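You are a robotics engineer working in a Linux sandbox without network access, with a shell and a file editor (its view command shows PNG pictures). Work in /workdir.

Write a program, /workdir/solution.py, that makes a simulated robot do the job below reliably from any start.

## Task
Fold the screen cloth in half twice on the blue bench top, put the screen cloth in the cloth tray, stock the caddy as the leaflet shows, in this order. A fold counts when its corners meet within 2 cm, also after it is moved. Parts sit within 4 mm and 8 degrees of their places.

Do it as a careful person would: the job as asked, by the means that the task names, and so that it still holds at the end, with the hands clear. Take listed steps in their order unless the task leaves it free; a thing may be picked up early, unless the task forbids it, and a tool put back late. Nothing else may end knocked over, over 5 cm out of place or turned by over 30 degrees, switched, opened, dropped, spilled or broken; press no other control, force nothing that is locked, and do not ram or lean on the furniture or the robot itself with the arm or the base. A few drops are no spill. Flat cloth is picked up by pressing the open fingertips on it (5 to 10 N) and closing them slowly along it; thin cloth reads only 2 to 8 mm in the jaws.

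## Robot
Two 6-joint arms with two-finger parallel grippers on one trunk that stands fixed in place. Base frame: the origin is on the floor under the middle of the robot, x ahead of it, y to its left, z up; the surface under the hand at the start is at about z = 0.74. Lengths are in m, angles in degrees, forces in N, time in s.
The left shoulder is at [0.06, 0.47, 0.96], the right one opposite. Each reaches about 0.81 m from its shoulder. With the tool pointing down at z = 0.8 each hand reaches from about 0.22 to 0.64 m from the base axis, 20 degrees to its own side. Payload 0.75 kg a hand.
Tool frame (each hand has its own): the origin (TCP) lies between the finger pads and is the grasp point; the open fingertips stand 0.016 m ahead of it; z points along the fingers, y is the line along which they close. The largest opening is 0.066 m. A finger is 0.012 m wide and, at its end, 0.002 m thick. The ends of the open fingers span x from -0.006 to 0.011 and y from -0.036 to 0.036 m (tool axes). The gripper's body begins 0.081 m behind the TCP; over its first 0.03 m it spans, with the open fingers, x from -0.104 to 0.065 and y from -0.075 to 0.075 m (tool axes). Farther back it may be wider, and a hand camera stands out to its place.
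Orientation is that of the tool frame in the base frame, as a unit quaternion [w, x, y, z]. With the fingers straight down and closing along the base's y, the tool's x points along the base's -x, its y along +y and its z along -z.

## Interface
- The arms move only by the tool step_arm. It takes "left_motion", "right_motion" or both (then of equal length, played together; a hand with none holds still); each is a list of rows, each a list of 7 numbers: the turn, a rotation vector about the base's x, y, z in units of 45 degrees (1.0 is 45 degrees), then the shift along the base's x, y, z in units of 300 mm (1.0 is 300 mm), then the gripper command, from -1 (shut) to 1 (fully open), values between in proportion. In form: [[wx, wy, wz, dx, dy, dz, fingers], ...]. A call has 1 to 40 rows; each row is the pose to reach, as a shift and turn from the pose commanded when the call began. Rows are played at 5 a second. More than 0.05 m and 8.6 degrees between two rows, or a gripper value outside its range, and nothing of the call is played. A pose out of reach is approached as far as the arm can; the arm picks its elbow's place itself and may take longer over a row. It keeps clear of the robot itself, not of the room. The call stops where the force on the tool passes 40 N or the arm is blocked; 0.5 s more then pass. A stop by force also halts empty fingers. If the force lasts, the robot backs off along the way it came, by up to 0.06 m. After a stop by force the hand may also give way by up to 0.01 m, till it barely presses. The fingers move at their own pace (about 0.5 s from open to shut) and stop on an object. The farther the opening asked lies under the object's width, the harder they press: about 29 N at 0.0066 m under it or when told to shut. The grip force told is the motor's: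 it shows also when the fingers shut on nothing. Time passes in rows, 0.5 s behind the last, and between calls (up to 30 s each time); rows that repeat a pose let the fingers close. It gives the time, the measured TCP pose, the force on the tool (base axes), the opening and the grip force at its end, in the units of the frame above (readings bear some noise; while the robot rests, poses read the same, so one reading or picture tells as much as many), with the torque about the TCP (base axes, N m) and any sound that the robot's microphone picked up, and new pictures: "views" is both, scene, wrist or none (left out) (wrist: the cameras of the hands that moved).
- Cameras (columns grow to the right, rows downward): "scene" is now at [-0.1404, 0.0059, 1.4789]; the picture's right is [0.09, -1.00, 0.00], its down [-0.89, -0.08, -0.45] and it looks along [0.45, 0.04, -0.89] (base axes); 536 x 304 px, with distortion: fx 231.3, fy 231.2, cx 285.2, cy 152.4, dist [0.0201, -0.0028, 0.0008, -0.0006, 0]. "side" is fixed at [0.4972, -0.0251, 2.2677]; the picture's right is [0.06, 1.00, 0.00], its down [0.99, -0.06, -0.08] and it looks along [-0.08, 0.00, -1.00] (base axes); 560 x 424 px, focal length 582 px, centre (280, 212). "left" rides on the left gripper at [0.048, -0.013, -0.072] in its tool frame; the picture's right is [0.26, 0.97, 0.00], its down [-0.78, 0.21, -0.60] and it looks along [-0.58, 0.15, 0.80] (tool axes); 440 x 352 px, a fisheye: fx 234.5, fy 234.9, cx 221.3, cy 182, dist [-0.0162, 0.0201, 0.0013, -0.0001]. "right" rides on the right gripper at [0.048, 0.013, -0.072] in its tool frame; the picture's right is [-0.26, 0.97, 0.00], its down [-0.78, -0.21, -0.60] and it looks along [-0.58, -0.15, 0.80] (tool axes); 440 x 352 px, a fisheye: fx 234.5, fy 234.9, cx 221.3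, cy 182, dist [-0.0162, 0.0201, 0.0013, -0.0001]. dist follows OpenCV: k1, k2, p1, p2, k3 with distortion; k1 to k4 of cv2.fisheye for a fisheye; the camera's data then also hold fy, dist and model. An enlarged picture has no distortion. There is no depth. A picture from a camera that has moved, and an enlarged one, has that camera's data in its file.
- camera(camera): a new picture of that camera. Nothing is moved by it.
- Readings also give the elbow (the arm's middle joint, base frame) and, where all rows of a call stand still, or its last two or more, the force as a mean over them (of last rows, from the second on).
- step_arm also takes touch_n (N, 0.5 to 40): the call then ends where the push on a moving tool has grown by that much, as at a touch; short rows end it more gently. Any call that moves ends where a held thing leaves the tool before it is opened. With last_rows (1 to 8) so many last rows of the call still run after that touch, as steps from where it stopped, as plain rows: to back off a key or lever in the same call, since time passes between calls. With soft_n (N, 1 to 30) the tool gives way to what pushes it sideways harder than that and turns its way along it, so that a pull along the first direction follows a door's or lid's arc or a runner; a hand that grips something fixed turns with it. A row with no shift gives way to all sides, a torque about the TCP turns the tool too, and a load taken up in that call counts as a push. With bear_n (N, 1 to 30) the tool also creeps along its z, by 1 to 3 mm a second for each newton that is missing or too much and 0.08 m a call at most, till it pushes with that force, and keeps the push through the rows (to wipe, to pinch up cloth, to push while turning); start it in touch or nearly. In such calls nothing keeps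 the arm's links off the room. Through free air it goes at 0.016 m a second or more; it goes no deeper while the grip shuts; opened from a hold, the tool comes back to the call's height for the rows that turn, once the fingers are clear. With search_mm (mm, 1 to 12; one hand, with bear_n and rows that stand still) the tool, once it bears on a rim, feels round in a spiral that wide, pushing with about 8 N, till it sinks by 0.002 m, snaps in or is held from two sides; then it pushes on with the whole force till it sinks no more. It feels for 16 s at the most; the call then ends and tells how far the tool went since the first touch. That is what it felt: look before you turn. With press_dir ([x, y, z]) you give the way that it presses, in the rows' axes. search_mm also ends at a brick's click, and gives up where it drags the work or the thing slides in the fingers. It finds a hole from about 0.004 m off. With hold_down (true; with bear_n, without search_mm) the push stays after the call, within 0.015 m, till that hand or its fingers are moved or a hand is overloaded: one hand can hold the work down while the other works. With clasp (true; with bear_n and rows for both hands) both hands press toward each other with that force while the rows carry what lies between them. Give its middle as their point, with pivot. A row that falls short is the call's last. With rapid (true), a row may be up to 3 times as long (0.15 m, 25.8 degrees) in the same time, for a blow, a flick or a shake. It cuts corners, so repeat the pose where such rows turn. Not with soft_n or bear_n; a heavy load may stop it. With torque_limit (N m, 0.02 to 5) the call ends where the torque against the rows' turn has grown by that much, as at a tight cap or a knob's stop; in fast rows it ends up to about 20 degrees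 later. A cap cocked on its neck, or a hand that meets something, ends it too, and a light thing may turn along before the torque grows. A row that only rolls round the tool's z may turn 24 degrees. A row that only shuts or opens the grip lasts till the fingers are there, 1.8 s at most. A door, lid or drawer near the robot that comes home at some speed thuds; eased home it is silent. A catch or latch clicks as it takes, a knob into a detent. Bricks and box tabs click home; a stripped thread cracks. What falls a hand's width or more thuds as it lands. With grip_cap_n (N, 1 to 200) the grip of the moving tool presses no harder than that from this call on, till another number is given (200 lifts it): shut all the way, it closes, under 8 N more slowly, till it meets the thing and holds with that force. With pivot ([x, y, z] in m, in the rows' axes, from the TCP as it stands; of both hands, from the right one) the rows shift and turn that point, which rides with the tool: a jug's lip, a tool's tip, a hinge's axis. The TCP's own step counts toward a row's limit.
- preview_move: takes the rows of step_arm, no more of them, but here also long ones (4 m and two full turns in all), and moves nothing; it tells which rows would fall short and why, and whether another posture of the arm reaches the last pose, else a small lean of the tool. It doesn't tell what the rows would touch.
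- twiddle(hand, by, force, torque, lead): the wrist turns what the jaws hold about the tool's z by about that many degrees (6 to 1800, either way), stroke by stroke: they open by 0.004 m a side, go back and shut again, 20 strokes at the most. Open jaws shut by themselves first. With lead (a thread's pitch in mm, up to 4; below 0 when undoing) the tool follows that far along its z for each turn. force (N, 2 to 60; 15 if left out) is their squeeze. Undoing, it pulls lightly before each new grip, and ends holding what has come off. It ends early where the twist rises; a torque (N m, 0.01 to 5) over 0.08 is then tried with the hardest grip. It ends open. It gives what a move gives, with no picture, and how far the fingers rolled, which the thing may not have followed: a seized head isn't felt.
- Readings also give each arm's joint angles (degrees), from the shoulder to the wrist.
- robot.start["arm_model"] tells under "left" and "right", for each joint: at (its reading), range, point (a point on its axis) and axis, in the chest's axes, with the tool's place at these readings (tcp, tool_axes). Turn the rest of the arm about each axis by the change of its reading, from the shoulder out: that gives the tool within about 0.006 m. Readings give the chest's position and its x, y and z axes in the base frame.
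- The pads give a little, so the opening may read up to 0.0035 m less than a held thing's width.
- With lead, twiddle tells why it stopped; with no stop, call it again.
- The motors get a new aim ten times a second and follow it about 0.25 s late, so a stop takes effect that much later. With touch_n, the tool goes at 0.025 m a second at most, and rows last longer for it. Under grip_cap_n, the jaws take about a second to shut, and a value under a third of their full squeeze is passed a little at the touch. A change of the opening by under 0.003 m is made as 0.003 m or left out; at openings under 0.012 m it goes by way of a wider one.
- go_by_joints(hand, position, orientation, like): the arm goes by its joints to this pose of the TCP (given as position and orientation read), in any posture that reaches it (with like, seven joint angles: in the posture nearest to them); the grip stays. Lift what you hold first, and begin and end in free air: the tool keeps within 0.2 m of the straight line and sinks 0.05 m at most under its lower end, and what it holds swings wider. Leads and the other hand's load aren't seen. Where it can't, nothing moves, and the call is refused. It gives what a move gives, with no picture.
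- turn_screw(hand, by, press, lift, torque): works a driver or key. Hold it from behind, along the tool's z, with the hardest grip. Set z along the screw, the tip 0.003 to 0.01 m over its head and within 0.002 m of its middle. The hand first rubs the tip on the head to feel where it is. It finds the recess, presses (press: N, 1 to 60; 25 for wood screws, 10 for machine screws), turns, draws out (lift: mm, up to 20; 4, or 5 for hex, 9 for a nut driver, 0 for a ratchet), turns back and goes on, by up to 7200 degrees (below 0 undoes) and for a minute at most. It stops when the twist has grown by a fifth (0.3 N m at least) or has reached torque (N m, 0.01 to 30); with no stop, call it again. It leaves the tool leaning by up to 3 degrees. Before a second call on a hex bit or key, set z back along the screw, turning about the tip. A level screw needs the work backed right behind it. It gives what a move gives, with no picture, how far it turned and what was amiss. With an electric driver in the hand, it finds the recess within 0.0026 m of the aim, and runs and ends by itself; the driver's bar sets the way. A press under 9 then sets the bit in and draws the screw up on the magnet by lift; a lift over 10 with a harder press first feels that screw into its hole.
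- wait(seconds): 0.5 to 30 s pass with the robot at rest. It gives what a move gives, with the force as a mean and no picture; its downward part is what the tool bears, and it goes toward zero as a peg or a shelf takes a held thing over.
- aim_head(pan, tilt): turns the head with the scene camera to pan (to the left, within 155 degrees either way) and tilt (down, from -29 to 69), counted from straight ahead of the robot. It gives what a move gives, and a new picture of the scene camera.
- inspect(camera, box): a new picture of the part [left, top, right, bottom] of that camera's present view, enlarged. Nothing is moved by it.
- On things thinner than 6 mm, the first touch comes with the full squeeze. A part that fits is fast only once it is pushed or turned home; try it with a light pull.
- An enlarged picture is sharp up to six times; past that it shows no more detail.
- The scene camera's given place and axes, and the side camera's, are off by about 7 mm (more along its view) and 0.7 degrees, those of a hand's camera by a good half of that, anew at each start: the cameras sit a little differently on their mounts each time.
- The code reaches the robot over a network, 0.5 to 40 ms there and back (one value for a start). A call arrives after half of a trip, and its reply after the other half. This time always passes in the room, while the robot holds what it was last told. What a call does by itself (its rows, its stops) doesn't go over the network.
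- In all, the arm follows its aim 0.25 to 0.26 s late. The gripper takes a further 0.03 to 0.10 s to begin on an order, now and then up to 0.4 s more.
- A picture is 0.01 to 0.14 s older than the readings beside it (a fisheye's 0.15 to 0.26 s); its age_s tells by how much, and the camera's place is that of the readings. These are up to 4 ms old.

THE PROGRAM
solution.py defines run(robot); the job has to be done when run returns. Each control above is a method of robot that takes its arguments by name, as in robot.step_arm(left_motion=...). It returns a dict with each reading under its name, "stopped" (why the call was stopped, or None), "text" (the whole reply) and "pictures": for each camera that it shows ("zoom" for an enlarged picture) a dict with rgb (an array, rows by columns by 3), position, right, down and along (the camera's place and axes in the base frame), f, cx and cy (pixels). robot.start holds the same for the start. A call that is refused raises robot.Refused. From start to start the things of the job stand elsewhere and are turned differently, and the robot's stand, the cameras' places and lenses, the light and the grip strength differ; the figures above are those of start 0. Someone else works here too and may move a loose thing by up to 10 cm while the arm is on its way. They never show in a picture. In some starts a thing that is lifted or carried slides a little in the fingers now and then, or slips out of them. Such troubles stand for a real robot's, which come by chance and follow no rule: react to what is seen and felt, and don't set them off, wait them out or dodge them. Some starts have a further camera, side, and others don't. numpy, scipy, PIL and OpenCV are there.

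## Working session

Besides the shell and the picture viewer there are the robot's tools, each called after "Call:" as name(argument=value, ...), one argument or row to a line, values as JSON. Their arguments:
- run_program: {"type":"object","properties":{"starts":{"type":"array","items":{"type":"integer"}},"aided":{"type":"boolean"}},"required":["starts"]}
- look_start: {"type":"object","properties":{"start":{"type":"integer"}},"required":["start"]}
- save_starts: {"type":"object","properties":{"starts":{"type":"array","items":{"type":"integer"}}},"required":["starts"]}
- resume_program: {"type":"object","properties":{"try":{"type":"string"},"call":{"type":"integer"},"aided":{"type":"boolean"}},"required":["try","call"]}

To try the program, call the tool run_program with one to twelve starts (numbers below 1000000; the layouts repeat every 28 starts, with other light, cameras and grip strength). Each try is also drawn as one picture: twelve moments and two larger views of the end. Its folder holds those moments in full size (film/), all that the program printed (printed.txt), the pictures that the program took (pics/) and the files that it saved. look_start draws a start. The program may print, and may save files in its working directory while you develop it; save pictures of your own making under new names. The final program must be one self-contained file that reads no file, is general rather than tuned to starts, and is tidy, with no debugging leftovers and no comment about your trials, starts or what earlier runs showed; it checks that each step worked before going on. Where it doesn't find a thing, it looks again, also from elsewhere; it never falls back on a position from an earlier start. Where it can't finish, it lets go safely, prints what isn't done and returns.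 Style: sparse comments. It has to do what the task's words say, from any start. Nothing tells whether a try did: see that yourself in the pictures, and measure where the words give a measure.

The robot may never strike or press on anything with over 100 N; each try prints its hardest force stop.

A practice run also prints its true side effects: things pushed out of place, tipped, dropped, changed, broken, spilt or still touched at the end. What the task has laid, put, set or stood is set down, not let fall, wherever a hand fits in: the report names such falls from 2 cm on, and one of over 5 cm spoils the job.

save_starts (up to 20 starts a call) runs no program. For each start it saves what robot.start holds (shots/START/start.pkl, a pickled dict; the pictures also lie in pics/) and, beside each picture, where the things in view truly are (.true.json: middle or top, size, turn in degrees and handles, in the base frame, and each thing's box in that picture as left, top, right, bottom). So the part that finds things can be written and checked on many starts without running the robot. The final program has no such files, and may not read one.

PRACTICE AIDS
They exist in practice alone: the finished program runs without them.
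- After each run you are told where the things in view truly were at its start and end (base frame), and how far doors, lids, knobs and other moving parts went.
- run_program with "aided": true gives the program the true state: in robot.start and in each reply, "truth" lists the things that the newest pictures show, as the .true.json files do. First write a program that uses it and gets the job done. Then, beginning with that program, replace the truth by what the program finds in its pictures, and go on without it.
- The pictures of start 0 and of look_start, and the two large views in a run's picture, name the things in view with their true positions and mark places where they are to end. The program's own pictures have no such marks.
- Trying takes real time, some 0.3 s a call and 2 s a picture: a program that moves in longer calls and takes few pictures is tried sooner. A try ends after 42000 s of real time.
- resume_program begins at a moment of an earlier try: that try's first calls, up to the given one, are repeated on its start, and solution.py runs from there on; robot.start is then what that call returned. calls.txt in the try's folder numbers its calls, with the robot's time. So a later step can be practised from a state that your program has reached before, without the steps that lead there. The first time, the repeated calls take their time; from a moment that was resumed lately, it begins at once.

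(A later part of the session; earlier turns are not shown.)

View /workdir/v/m.png

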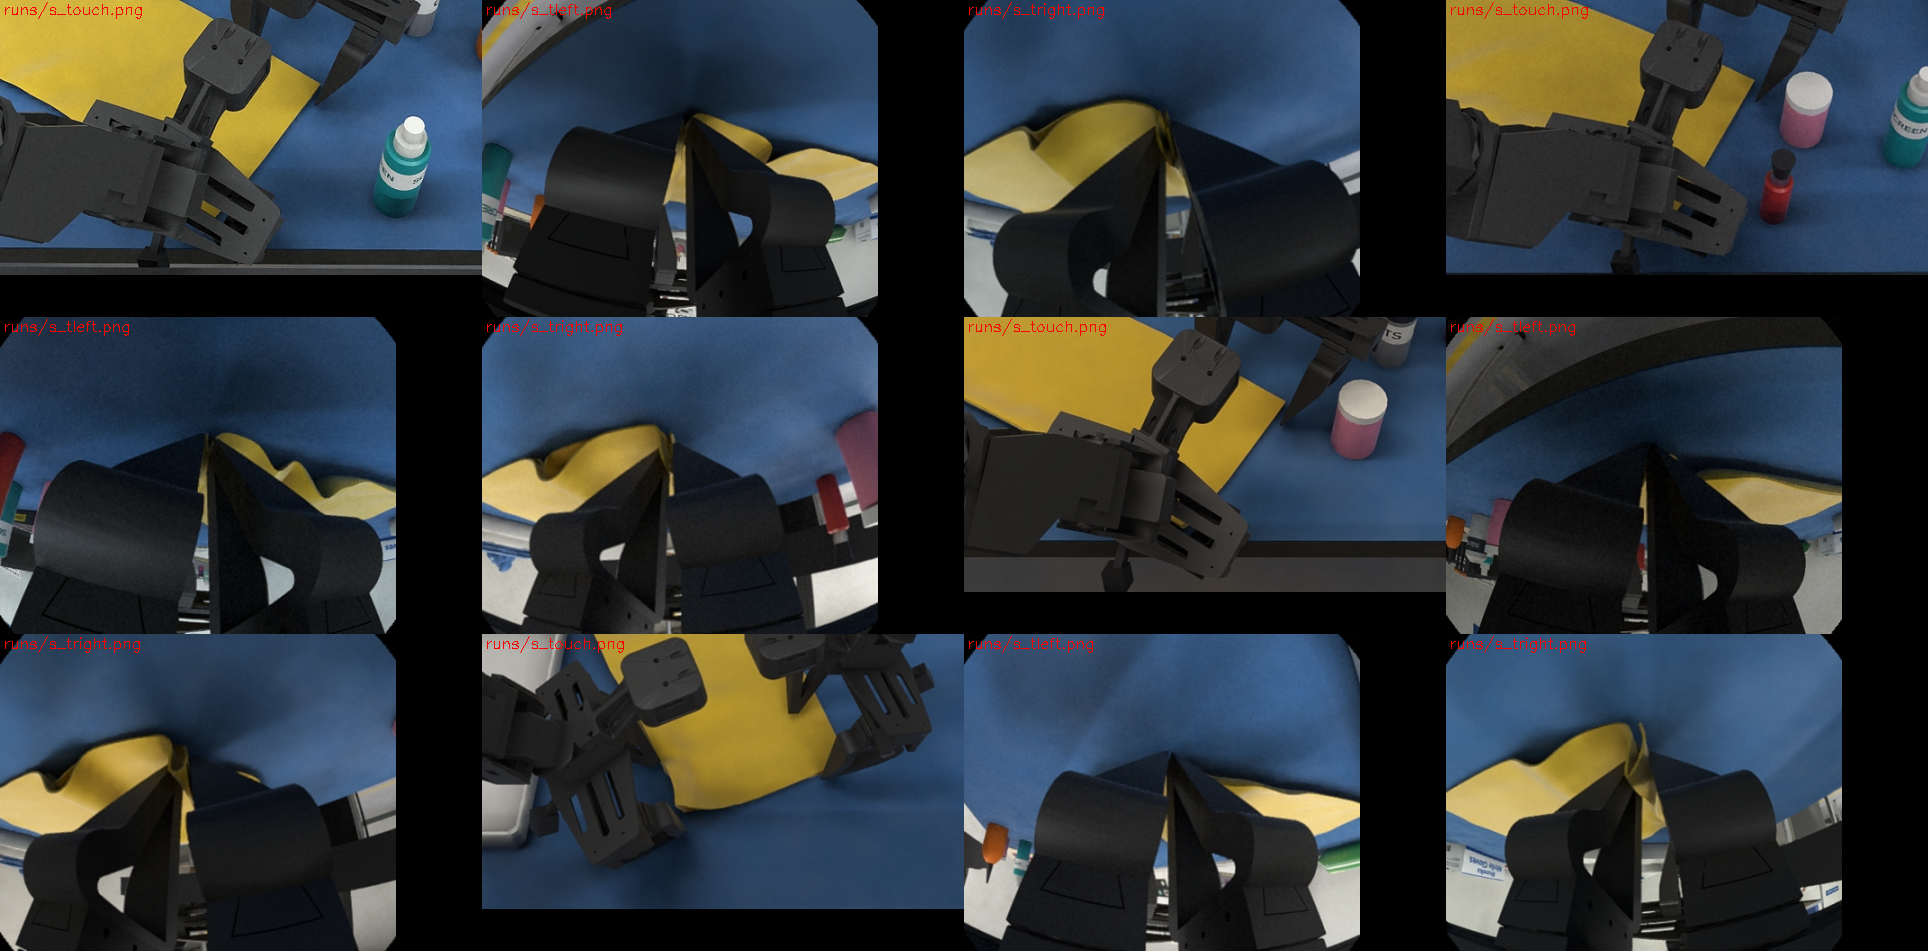

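```bash
cd /workdir && ls exp src tools && wc -l src/* exp/d_*.py
```

```text
exp:
com.py
com0.py
com2.py
d_cloth.py
d_two.py
dbg.py
e1.py
e10.py
e11.py
e12.py
e13.py
e14.py
e15.py
e16.py
e17.py
e18.py
e19.py
e2.py
e20.py
e21.py
e22.py
e23.py
e24.py
e25.py
e26.py
e27.py
e28.py
e3.py
e4.py
e5.py
e6.py
e7.py
e8.py
e9.py
lib.py
tru.py

src:
a_base.py
b_rig.py
c_room.py
c_see.py

tools:
an1.py
an17.py
an2.py
an3.py
an4.py
an5.py
an6.py
an7.py
an8.py
cam.py
kin.py
lint.py
mk.sh
mont.py
off.py
pl2.py
rr.py
ru.sh
t_tips.py
t_tips2.py
tab.py
tab2.py
  170 src/a_base.py
  290 src/b_rig.py
   50 src/c_room.py
  119 src/c_see.py
  246 exp/d_cloth.py
  114 exp/d_two.py
  989 total
```

```bash
cd /workdir && cat src/a_base.py src/b_rig.py
```

```text
"""Fold the screen cloth twice, lay it in its tray and stock the cleaning caddy."""
import cv2
import numpy as np
from scipy.ndimage import gaussian_filter1d
from scipy.optimize import least_squares
from scipy.spatial import cKDTree
from scipy.spatial.transform import Rotation

HANDS = ("left", "right")
BENCH = 0.74
CLOTH_Z = BENCH + 0.001
CLOTH_SIDE = 0.30
TIP = 0.016
PAD_X = 0.003
FULL_GAP = 0.066
FRICTION = 4.5
STIFFNESS = 1300
UP = np.array([0.0, 0.0, 1.0])


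class Failed(Exception):
    pass


def norm(v):
    return np.linalg.norm(v, axis=-1)


def unit(v):
    v = np.asarray(v, float)
    return v / (norm(v)[..., None] + 1e-12)


def left_of(v):
    return np.stack([-v[..., 1], v[..., 0]], -1)


def cross2(a, b):
    return a[..., 0] * b[..., 1] - a[..., 1] * b[..., 0]


def bearing(v):
    return np.degrees(np.arctan2(v[..., 1], v[..., 0]))


def toward(degrees):
    return np.stack([np.cos(np.radians(degrees)), np.sin(np.radians(degrees))], -1)


def wrap(degrees):
    return (degrees + 180) % 360 - 180


def at(xy, z):
    xy = np.asarray(xy, float)[..., :2]
    return np.concatenate([xy, np.broadcast_to(z, xy.shape[:-1])[..., None]], -1)


def turn(v):
    return cv2.Rodrigues(np.asarray(v, float))[0]


def turn_of(R):
    return Rotation.from_matrix(R).as_rotvec()


def axes(pose):
    """A pose is x, y, z, heading of the tool's -x, tilt of the fingers toward it, roll."""
    h, t, r = np.radians(pose[3:6])
    return turn([0, 0, h]) @ turn([0, -t, 0]) @ turn([r, 0, 0]) @ np.diag([-1.0, 1.0, -1.0])


def pose_of(p, R):
    h, t, r = Rotation.from_matrix(R @ np.diag([-1.0, 1.0, -1.0])).as_euler("ZYX", degrees=True)
    return np.array([*p, h, -t, r])


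def raised(pose, by):
    return np.asarray(pose, float) + [0, 0, by, 0, 0, 0]


def rigid_fit(a, b):
    """Angle in degrees and shift that lay the plane points a on b."""
    a0, b0 = a - a.mean(0), b - b.mean(0)
    angle = np.degrees(np.arctan2(cross2(a0, b0).sum(), (a0 * b0).sum()))
    return angle, b.mean(0) - spun(a.mean(0), angle)


def spun(xy, degrees):
    c, s = toward(degrees)
    return np.asarray(xy) @ np.array([[c, s], [-s, c]])


class View:
    """A picture with its lens; p and R are the camera's calibrated place and axes."""

    def __init__(self, picture, owner):
        self.owner = owner
        self.rgb = np.asarray(picture["rgb"], np.float32)
        self.f = np.array([picture["f"], picture.get("fy", picture["f"])])
        self.centre = np.array([picture["cx"], picture["cy"]])
        self.lens, self.dist = picture.get("model"), picture.get("dist")
        R = Rotation.from_matrix(np.array([picture[k] for k in ("right", "down", "along")]).T).as_matrix()
        self.given = self.p, self.R = np.array(picture["position"], float), R
        self.size = np.array(self.rgb.shape[1::-1])

    def bend(self, d):
        x, y, z = d[..., 0], d[..., 1], d[..., 2]
        if self.lens == "fisheye":
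            r = np.hypot(x, y) + 1e-12
            t = np.arctan2(r, z)
            return d[..., :2] * (t * np.polyval([*self.dist[::-1], 1], t * t) / r)[..., None]
        z = np.maximum(z, 1e-3)
        a, b = x / z, y / z
        if self.dist is None:
            return np.stack([a, b], -1)
        k1, k2, p1, p2, k3 = self.dist
        r2 = np.minimum(a * a + b * b, 4)
        m = 1 + r2 * (k1 + r2 * (k2 + r2 * k3))
        return np.stack([a * m + 2 * p1 * a * b + p2 * (r2 + 2 * a * a),
                         b * m + 2 * p2 * a * b + p1 * (r2 + 2 * b * b)], -1)

    def pixel(self, points):
        return self.centre + self.f * self.bend((np.asarray(points) - self.p) @ self.R)

    def rays(self, pixels):
        want = (np.asarray(pixels, float) - self.centre) / self.f
        guess = want.copy()
        for _ in range(8):
            if self.lens == "fisheye":
                t = norm(guess)[..., None] + 1e-12
                d = np.concatenate([guess / t * np.sin(t), np.cos(t)], -1)
            else:
                d = at(guess, 1.0)
            guess += want - self.bend(d)
        return unit(d)

    def ground(self, pixels, z):
        return meet_level(self.p, self.R, self.rays(pixels), z)

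    def shows(self, pixels, margin=2):
        return ((pixels >= margin) & (pixels < self.size - 1 - margin)).all(-1)


def meet_level(p, R, rays, z):
    d = rays @ R.T
    return p[:2] + d[..., :2] * ((z - p[2]) / np.minimum(d[..., 2], -1e-3))[..., None]


def sample(image, pixels, outside=0.0):
    flat = np.asarray(pixels, np.float32).reshape(-1, 2)
    n = len(flat)
    grid = np.concatenate([flat, np.zeros((1024 - n % 1024, 2), np.float32)]).reshape(-1, 1024, 2)
    out = cv2.remap(image, grid, None, cv2.INTER_LINEAR, borderValue=(outside,) * 4)
    return out.reshape((-1,) + image.shape[2:])[:n].reshape(pixels.shape[:-1] + image.shape[2:])


def blur(image, sigma):
    return cv2.GaussianBlur(np.asarray(image, np.float32), (0, 0), sigma)


def disc(radius):
    return cv2.getStructuringElement(cv2.MORPH_ELLIPSE, (2 * radius + 1,) * 2)


def grown(mask, radius):
    change = cv2.dilate if radius > 0 else cv2.erode
    return change(mask.astype(np.uint8), disc(abs(radius))) > 0


class Arm:
    JOINTS = [0, 1, 3, 4, 5, 6]
    PLAY = np.radians([0.15, 0.85, 0.4, 0.12, 0.28, 0.1])
    REACH = 0.592

    def __init__(self, start, hand):
        model, chest = start["arm_model"][hand], np.array(start["chest position"])
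        self.home = np.radians(model["at"])[self.JOINTS]
        self.range = np.radians(model["range"])[self.JOINTS]
        self.points = np.array(model["point"])[self.JOINTS] + chest
        self.dirs = unit(np.array(model["axis"])[self.JOINTS])
        self.tcp = np.array(model["tcp"]) + chest
        self.tool = Rotation.from_matrix(np.array(model["tool_axes"]).T).as_matrix()
        self.shoulder = self.points[1]
        self.hand_length = norm(self.tcp - self.points[4])
        self.slack = np.zeros(6)
        self.order = float(np.clip(start[hand + "_finger_gap"], 0, FULL_GAP))

    def chain(self, q):
        R, t, points, dirs = np.eye(3), np.zeros(3), [], []
        for point, axis, angle in zip(self.points, self.dirs, q - self.home):
            points.append(R @ point + t)
            dirs.append(R @ axis)
            Q = turn(dirs[-1] * angle)
            R, t = Q @ R, Q @ (t - points[-1]) + points[-1]
        return R @ self.tcp + t, R @ self.tool, np.array(points), np.array(dirs)

    def forward(self, q):
        return self.chain(q)[:2]

    def inverse(self, p, R, q, reach=REACH + 0.012):
        wrist = p - R[:, 2] * self.hand_length - self.shoulder
        p = p - unit(wrist) * max(0.0, norm(wrist) - reach)
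        for _ in range(40):
            here, now, points, dirs = self.chain(q)
            miss = np.r_[p - here, turn_of(R @ now.T)]
            if np.abs(miss).max() < 2e-5:
                break
            J = np.c_[np.cross(dirs, here - points), dirs].T
            step = np.linalg.solve(J.T @ J + 1e-6 * np.eye(6), J.T @ miss)
            q = q + step / max(1.0, np.abs(step).max() / 0.3)
        return q

    def stretch(self, pose):
        return norm(pose[:3] - axes(pose)[:, 2] * self.hand_length - self.shoulder)

    def outward(self, xy):
        return bearing(np.asarray(xy)[..., :2] - self.shoulder[:2])

    def unwound(self, pose):
        """The same pose, its heading counted the way that the wrist can roll to it."""
        pose = np.array(pose, float)
        out = self.outward(pose)
        pose[3] = out + wrap(pose[3] - out)
        return pose


class Calibration:
    """Errors of the scene camera, the joints and the hand cameras, fitted to all that was seen."""
    SPAN = {"scene": slice(0, 6), "left": slice(6, 21), "right": slice(21, 36)}
    HAND_SPREAD = np.r_[[0.005] * 3, np.radians([0.4] * 3 + [1.5, 1, 1, 3, 3, 2]), [0.008] * 3]
    SPREAD = np.r_[[0.009] * 3, np.radians([0.7] * 3), HAND_SPREAD, HAND_SPREAD]

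    def __init__(self, arms):
        self.arms, self.x, self.terms = arms, np.zeros(36), []

    def joint_error(self, hand, x=None):
        x = (self.x if x is None else x)[self.SPAN[hand]]
        arm = self.arms[hand]
        return x[6:12], x[12:] + arm.tcp - arm.forward(arm.home + x[6:12])[0]

    def carried(self, hand, q, p, R, x=None):
        """Where something truly is that the readings at joints q put at p, R."""
        offset, shift = self.joint_error(hand, x)
        (a, A), (b, B) = self.arms[hand].forward(q), self.arms[hand].forward(q + offset)
        return B @ A.T @ (p - a) + b + shift, B @ A.T @ R

    def mounted(self, view, x):
        (p, R), error = view.given, x[self.SPAN[view.owner]]
        return p + R @ error[:3], R @ turn(error[3:6])

    def camera(self, view, x):
        p, R = self.mounted(view, x)
        return (p, R) if view.owner == "scene" else self.carried(view.owner, view.q, p, R, x)

    def place(self, view):
        view.p, view.R = self.camera(view, self.x)
        if view.owner != "scene":
            view.tool = self.carried(view.owner, view.q, *view.read_tool)
        return view

    def add_tips(self, view, tips, pixels):
        p, R = view.read_tool
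        points, rays = p + tips @ R.T, view.rays(pixels)

        def miss(x):
            c, C = self.mounted(view, x)
            return np.cross(unit((points - c) @ C), rays)[:, :2].ravel() / 0.004
        self.terms.append(((view.owner,), miss))

    def add_shared(self, view, pixels, scene, scene_pixels, z, spread, across=None):
        """Points on a level that both views show; with across, only that direction is known."""
        rays, scene_rays = view.rays(pixels), scene.rays(scene_pixels)

        def miss(x):
            d = meet_level(*self.camera(view, x), rays, z) - meet_level(*self.camera(scene, x), scene_rays, z)
            return (d.ravel() if across is None else (d * across).sum(1)) / spread
        self.terms.append(((view.owner, "scene"), miss))

    def add_pattern(self, view, pixels, pattern, z, spread):
        rays = view.rays(pixels)

        def miss(x):
            seen = meet_level(*self.camera(view, x), rays, z)
            angle, shift = rigid_fit(pattern, seen)
            return (spun(pattern, angle) + shift - seen).ravel() / spread
        self.terms.append(((view.owner,), miss))

    def add_touch(self, hand, q, tip, z):
        self.terms.append(((hand,), lambda x: (self.carried(hand, q, tip, np.eye(3), x)[0][2:] - z) / 0.0015))

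    def solve(self, rounds=4):
        for _ in range(rounds):
            H, g = np.eye(36), self.x / self.SPREAD
            for owners, miss in self.terms:
                r = miss(self.x)
                J = np.zeros((len(r), 36))
                for i in np.concatenate([np.arange(36)[self.SPAN[o]] for o in owners]):
                    x = self.x.copy()
                    x[i] += 1e-3 * self.SPREAD[i]
                    J[:, i] = (miss(x) - r) / 1e-3
                w = 1 / (1 + (r / 1.5) ** 2)
                H, g = H + J.T @ (J * w[:, None]), g + J.T @ (r * w)
            self.x = self.x - np.linalg.solve(H, g) * self.SPREAD


class Rig:
    """The robot in calibrated poses, with the play of its joints taken up."""

    def __init__(self, robot):
        self.robot, self.reading = robot, dict(robot.start)
        self.arms = {hand: Arm(robot.start, hand) for hand in HANDS}
        self.calibration = Calibration(self.arms)
        self.whole = View(robot.start["pictures"]["scene"], "scene")

    def note(self, reply):
        self.reading.update(reply)
        return reply

    def read_tool(self, hand):
        w, x, y, z = self.reading[hand + "_orientation"]
        return np.array(self.reading[hand + "_position"]), Rotation.from_quat([x, y, z, w]).as_matrix()

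    def joints(self, hand):
        rough = np.radians(self.reading[hand + "_joint angles"])[Arm.JOINTS]
        return self.arms[hand].inverse(*self.read_tool(hand), rough)

    def pose(self, hand):
        true = self.calibration.carried(hand, self.joints(hand), *self.read_tool(hand))
        return self.arms[hand].unwound(pose_of(*true))

    def gap(self, hand):
        return self.reading[hand + "_finger_gap"]

    def aim_head(self, pan, tilt):
        self.whole = View(self.note(self.robot.aim_head(pan=pan, tilt=tilt))["pictures"]["scene"], "scene")

    def scene(self):
        self.whole = View(self.robot.camera(camera="scene")["pictures"]["scene"], "scene")
        return self.calibration.place(self.whole)

    def zoom(self, points):
        """An enlarged scene picture that holds these points."""
        pixels = self.calibration.place(self.whole).pixel(np.reshape(points, (-1, 3)))
        size = self.whole.size
        half = size / 2 * np.clip(((np.ptp(pixels, axis=0) + 6) / size).max(), 1 / 6, 1)
        middle = np.clip((pixels.min(0) + pixels.max(0)) / 2, half, size - half)
        box = [int(v) for v in np.r_[middle - half, middle + half]]
        return self.calibration.place(View(self.robot.inspect(camera="scene", box=box)["pictures"]["zoom"], "scene"))

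    def wrist(self, hand, box=None):
        if box is None:
            view = View(self.robot.camera(camera=hand)["pictures"][hand], hand)
        else:
            view = View(self.robot.inspect(camera=hand, box=[int(v) for v in box])["pictures"]["zoom"], hand)
        view.q, view.read_tool, view.gap = self.joints(hand), self.read_tool(hand), self.gap(hand)
        return self.calibration.place(view)

    def move(self, paths, gaps=None, pace=0.03, rest=1, **options):
        """Leads each hand through its poses, all in step; False if the way was cut short."""
        paths = {h: np.array([self.pose(h)] + [self.arms[h].unwound(p) for p in np.reshape(path, (-1, 6))])
                 for h, path in paths.items()}
        length = np.max([np.maximum(norm(np.diff(p[:, :3], axis=0)) / pace, norm(np.diff(p[:, 3:], axis=0)) / 5.5)
                         for p in paths.values()], axis=0)
        marks = np.concatenate([k + np.linspace(0, 1, int(n) + 2)[1:] for k, n in enumerate(length)])
        marks = np.r_[marks, [marks[-1]] * rest]
        for hand, gap in (gaps or {}).items():
            self.arms[hand].order = gap
        for part in np.array_split(marks, (len(marks) + 39) // 40):
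            motions, aims = {}, {}
            for hand, path in paths.items():
                poses = np.array([np.interp(part, np.arange(len(path)), column) for column in path.T]).T
                motions[hand + "_motion"], aims[hand] = self.rows(hand, poses)
            reply = self.note(self.robot.step_arm(**motions, **options))
            for hand, aim in aims.items():
                self.arms[hand].slack = np.clip(aim - self.joints(hand), -Arm.PLAY, Arm.PLAY)
            if reply["stopped"]:
                return False
        return True

    def rows(self, hand, poses):
        arm, q, rows = self.arms[hand], self.joints(hand), []
        offset, shift = self.calibration.joint_error(hand)
        slack = arm.slack
        p0, R0 = arm.forward(q + slack)
        step = np.zeros(6)
        for pose in poses:
            q_next = arm.inverse(pose[:3] - shift, axes(pose), q + offset, Arm.REACH + 0.003) - offset
            slack, q = np.clip(slack + 8 * (q_next - q), -Arm.PLAY, Arm.PLAY), q_next
            p, R = arm.forward(q + slack)
            want = np.r_[turn_of(R @ R0.T), p - p0]
            change = np.r_[turn_of(turn(want[:3]) @ turn(step[:3]).T), want[3:] - step[3:]]
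            change /= max(1.0, norm(change[:3]) / np.radians(8.4), norm(change[3:]) / 0.049)
            step = np.r_[turn_of(turn(change[:3]) @ turn(step[:3])), step[3:] + change[3:]]
            rows.append([*(step[:3] / (np.pi / 4)).tolist(), *(step[3:] / 0.3).tolist(), self.jaws(arm.order)])
        return rows, q + slack

    @staticmethod
    def jaws(gap):
        return float(np.clip(2 * gap / FULL_GAP - 1, -1, 1))

    def arrive(self, goals, gaps=None, drop=0.035, out=0.016):
        """Comes down to the poses aslant, so that no joint turns back and the last step is followed exactly."""
        away = {}
        for hand, goal in goals.items():
            way = toward(self.arms[hand].outward(goal))
            away[hand] = np.r_[out * (0.4 * left_of(way) - way), drop, 0, 0, 0]
        if not (self.move({hand: goal + away[hand] for hand, goal in goals.items()}, gaps)
                and self.move({hand: goal + 0.4 * away[hand] for hand, goal in goals.items()}, pace=0.012)):
            return False
        return self.push({hand: self.steps_to(hand, goal, 2) for hand, goal in goals.items()})

    def steps_to(self, hand, goal, count):
        pose = self.pose(hand)
        step = np.r_[np.degrees(turn_of(axes(goal) @ axes(pose).T)), goal[:3] - pose[:3]]
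        return [[*(step * min(1, k / count)), self.arms[hand].order] for k in range(1, count + 2)]

    def push(self, steps, **options):
        """Plain rows of turn (degrees), shift and opening, which keep whatever the hand bears on."""
        motions, aims = {}, {}
        for hand, rows in steps.items():
            arm, q, rows = self.arms[hand], self.joints(hand), np.reshape(rows, (-1, 7))
            motions[hand + "_motion"] = [[*(r[:3] / 45).tolist(), *(r[3:6] / 0.3).tolist(), self.jaws(r[6])] for r in rows]
            p, R = arm.forward(q + arm.slack)
            aims[hand] = arm.inverse(p + rows[-1, 3:6], turn(np.radians(rows[-1, :3])) @ R, q + arm.slack)
            arm.order = rows[-1, 6]
        stopped = self.note(self.robot.step_arm(**motions, **options))["stopped"]
        for hand, aim in aims.items():
            self.arms[hand].slack = (aim - self.joints(hand)) * ("force" not in (stopped or ""))
        return not stopped

    def press(self, goals, force=6.0):
        """Lowers the hands till they bear on what lies under them; True if all do."""
        falling = dict(goals)
        for _ in range(14):
            before, steps = {h: self.pose(h) for h in falling}, {}
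            for hand, goal in falling.items():
                missing = FRICTION + force - self.reading[hand + "_force"][2]
                step = np.clip(before[hand][2] - goal[2], 0, 0.012) + np.clip(missing / STIFFNESS, 0.001, 0.003)
                level = np.degrees(turn_of(axes(goal) @ axes(before[hand]).T)) * [0.5, 0.5, 0]
                steps[hand] = [*np.clip(level, -0.5, 0.5), 0, 0, -step, self.arms[hand].order]
            if not self.push(steps):
                return False
            for hand, row in steps.items():
                stalled = before[hand][2] - self.pose(hand)[2] < -0.6 * row[5]
                if stalled and self.reading[hand + "_force"][2] > FRICTION + force - 1:
                    del falling[hand]
            if not falling:
                return True
        return False

    def grip(self, gaps, rows=1, rest=0, **options):
        motions = {}
        for hand, gap in gaps.items():
            steps = np.r_[np.linspace(self.arms[hand].order, gap, rows + 1)[1:], [gap] * rest]
            motions[hand + "_motion"] = [[0.0] * 6 + [self.jaws(g)] for g in steps]
            self.arms[hand].order = gap
        return self.note(self.robot.step_arm(**motions, **options))
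```

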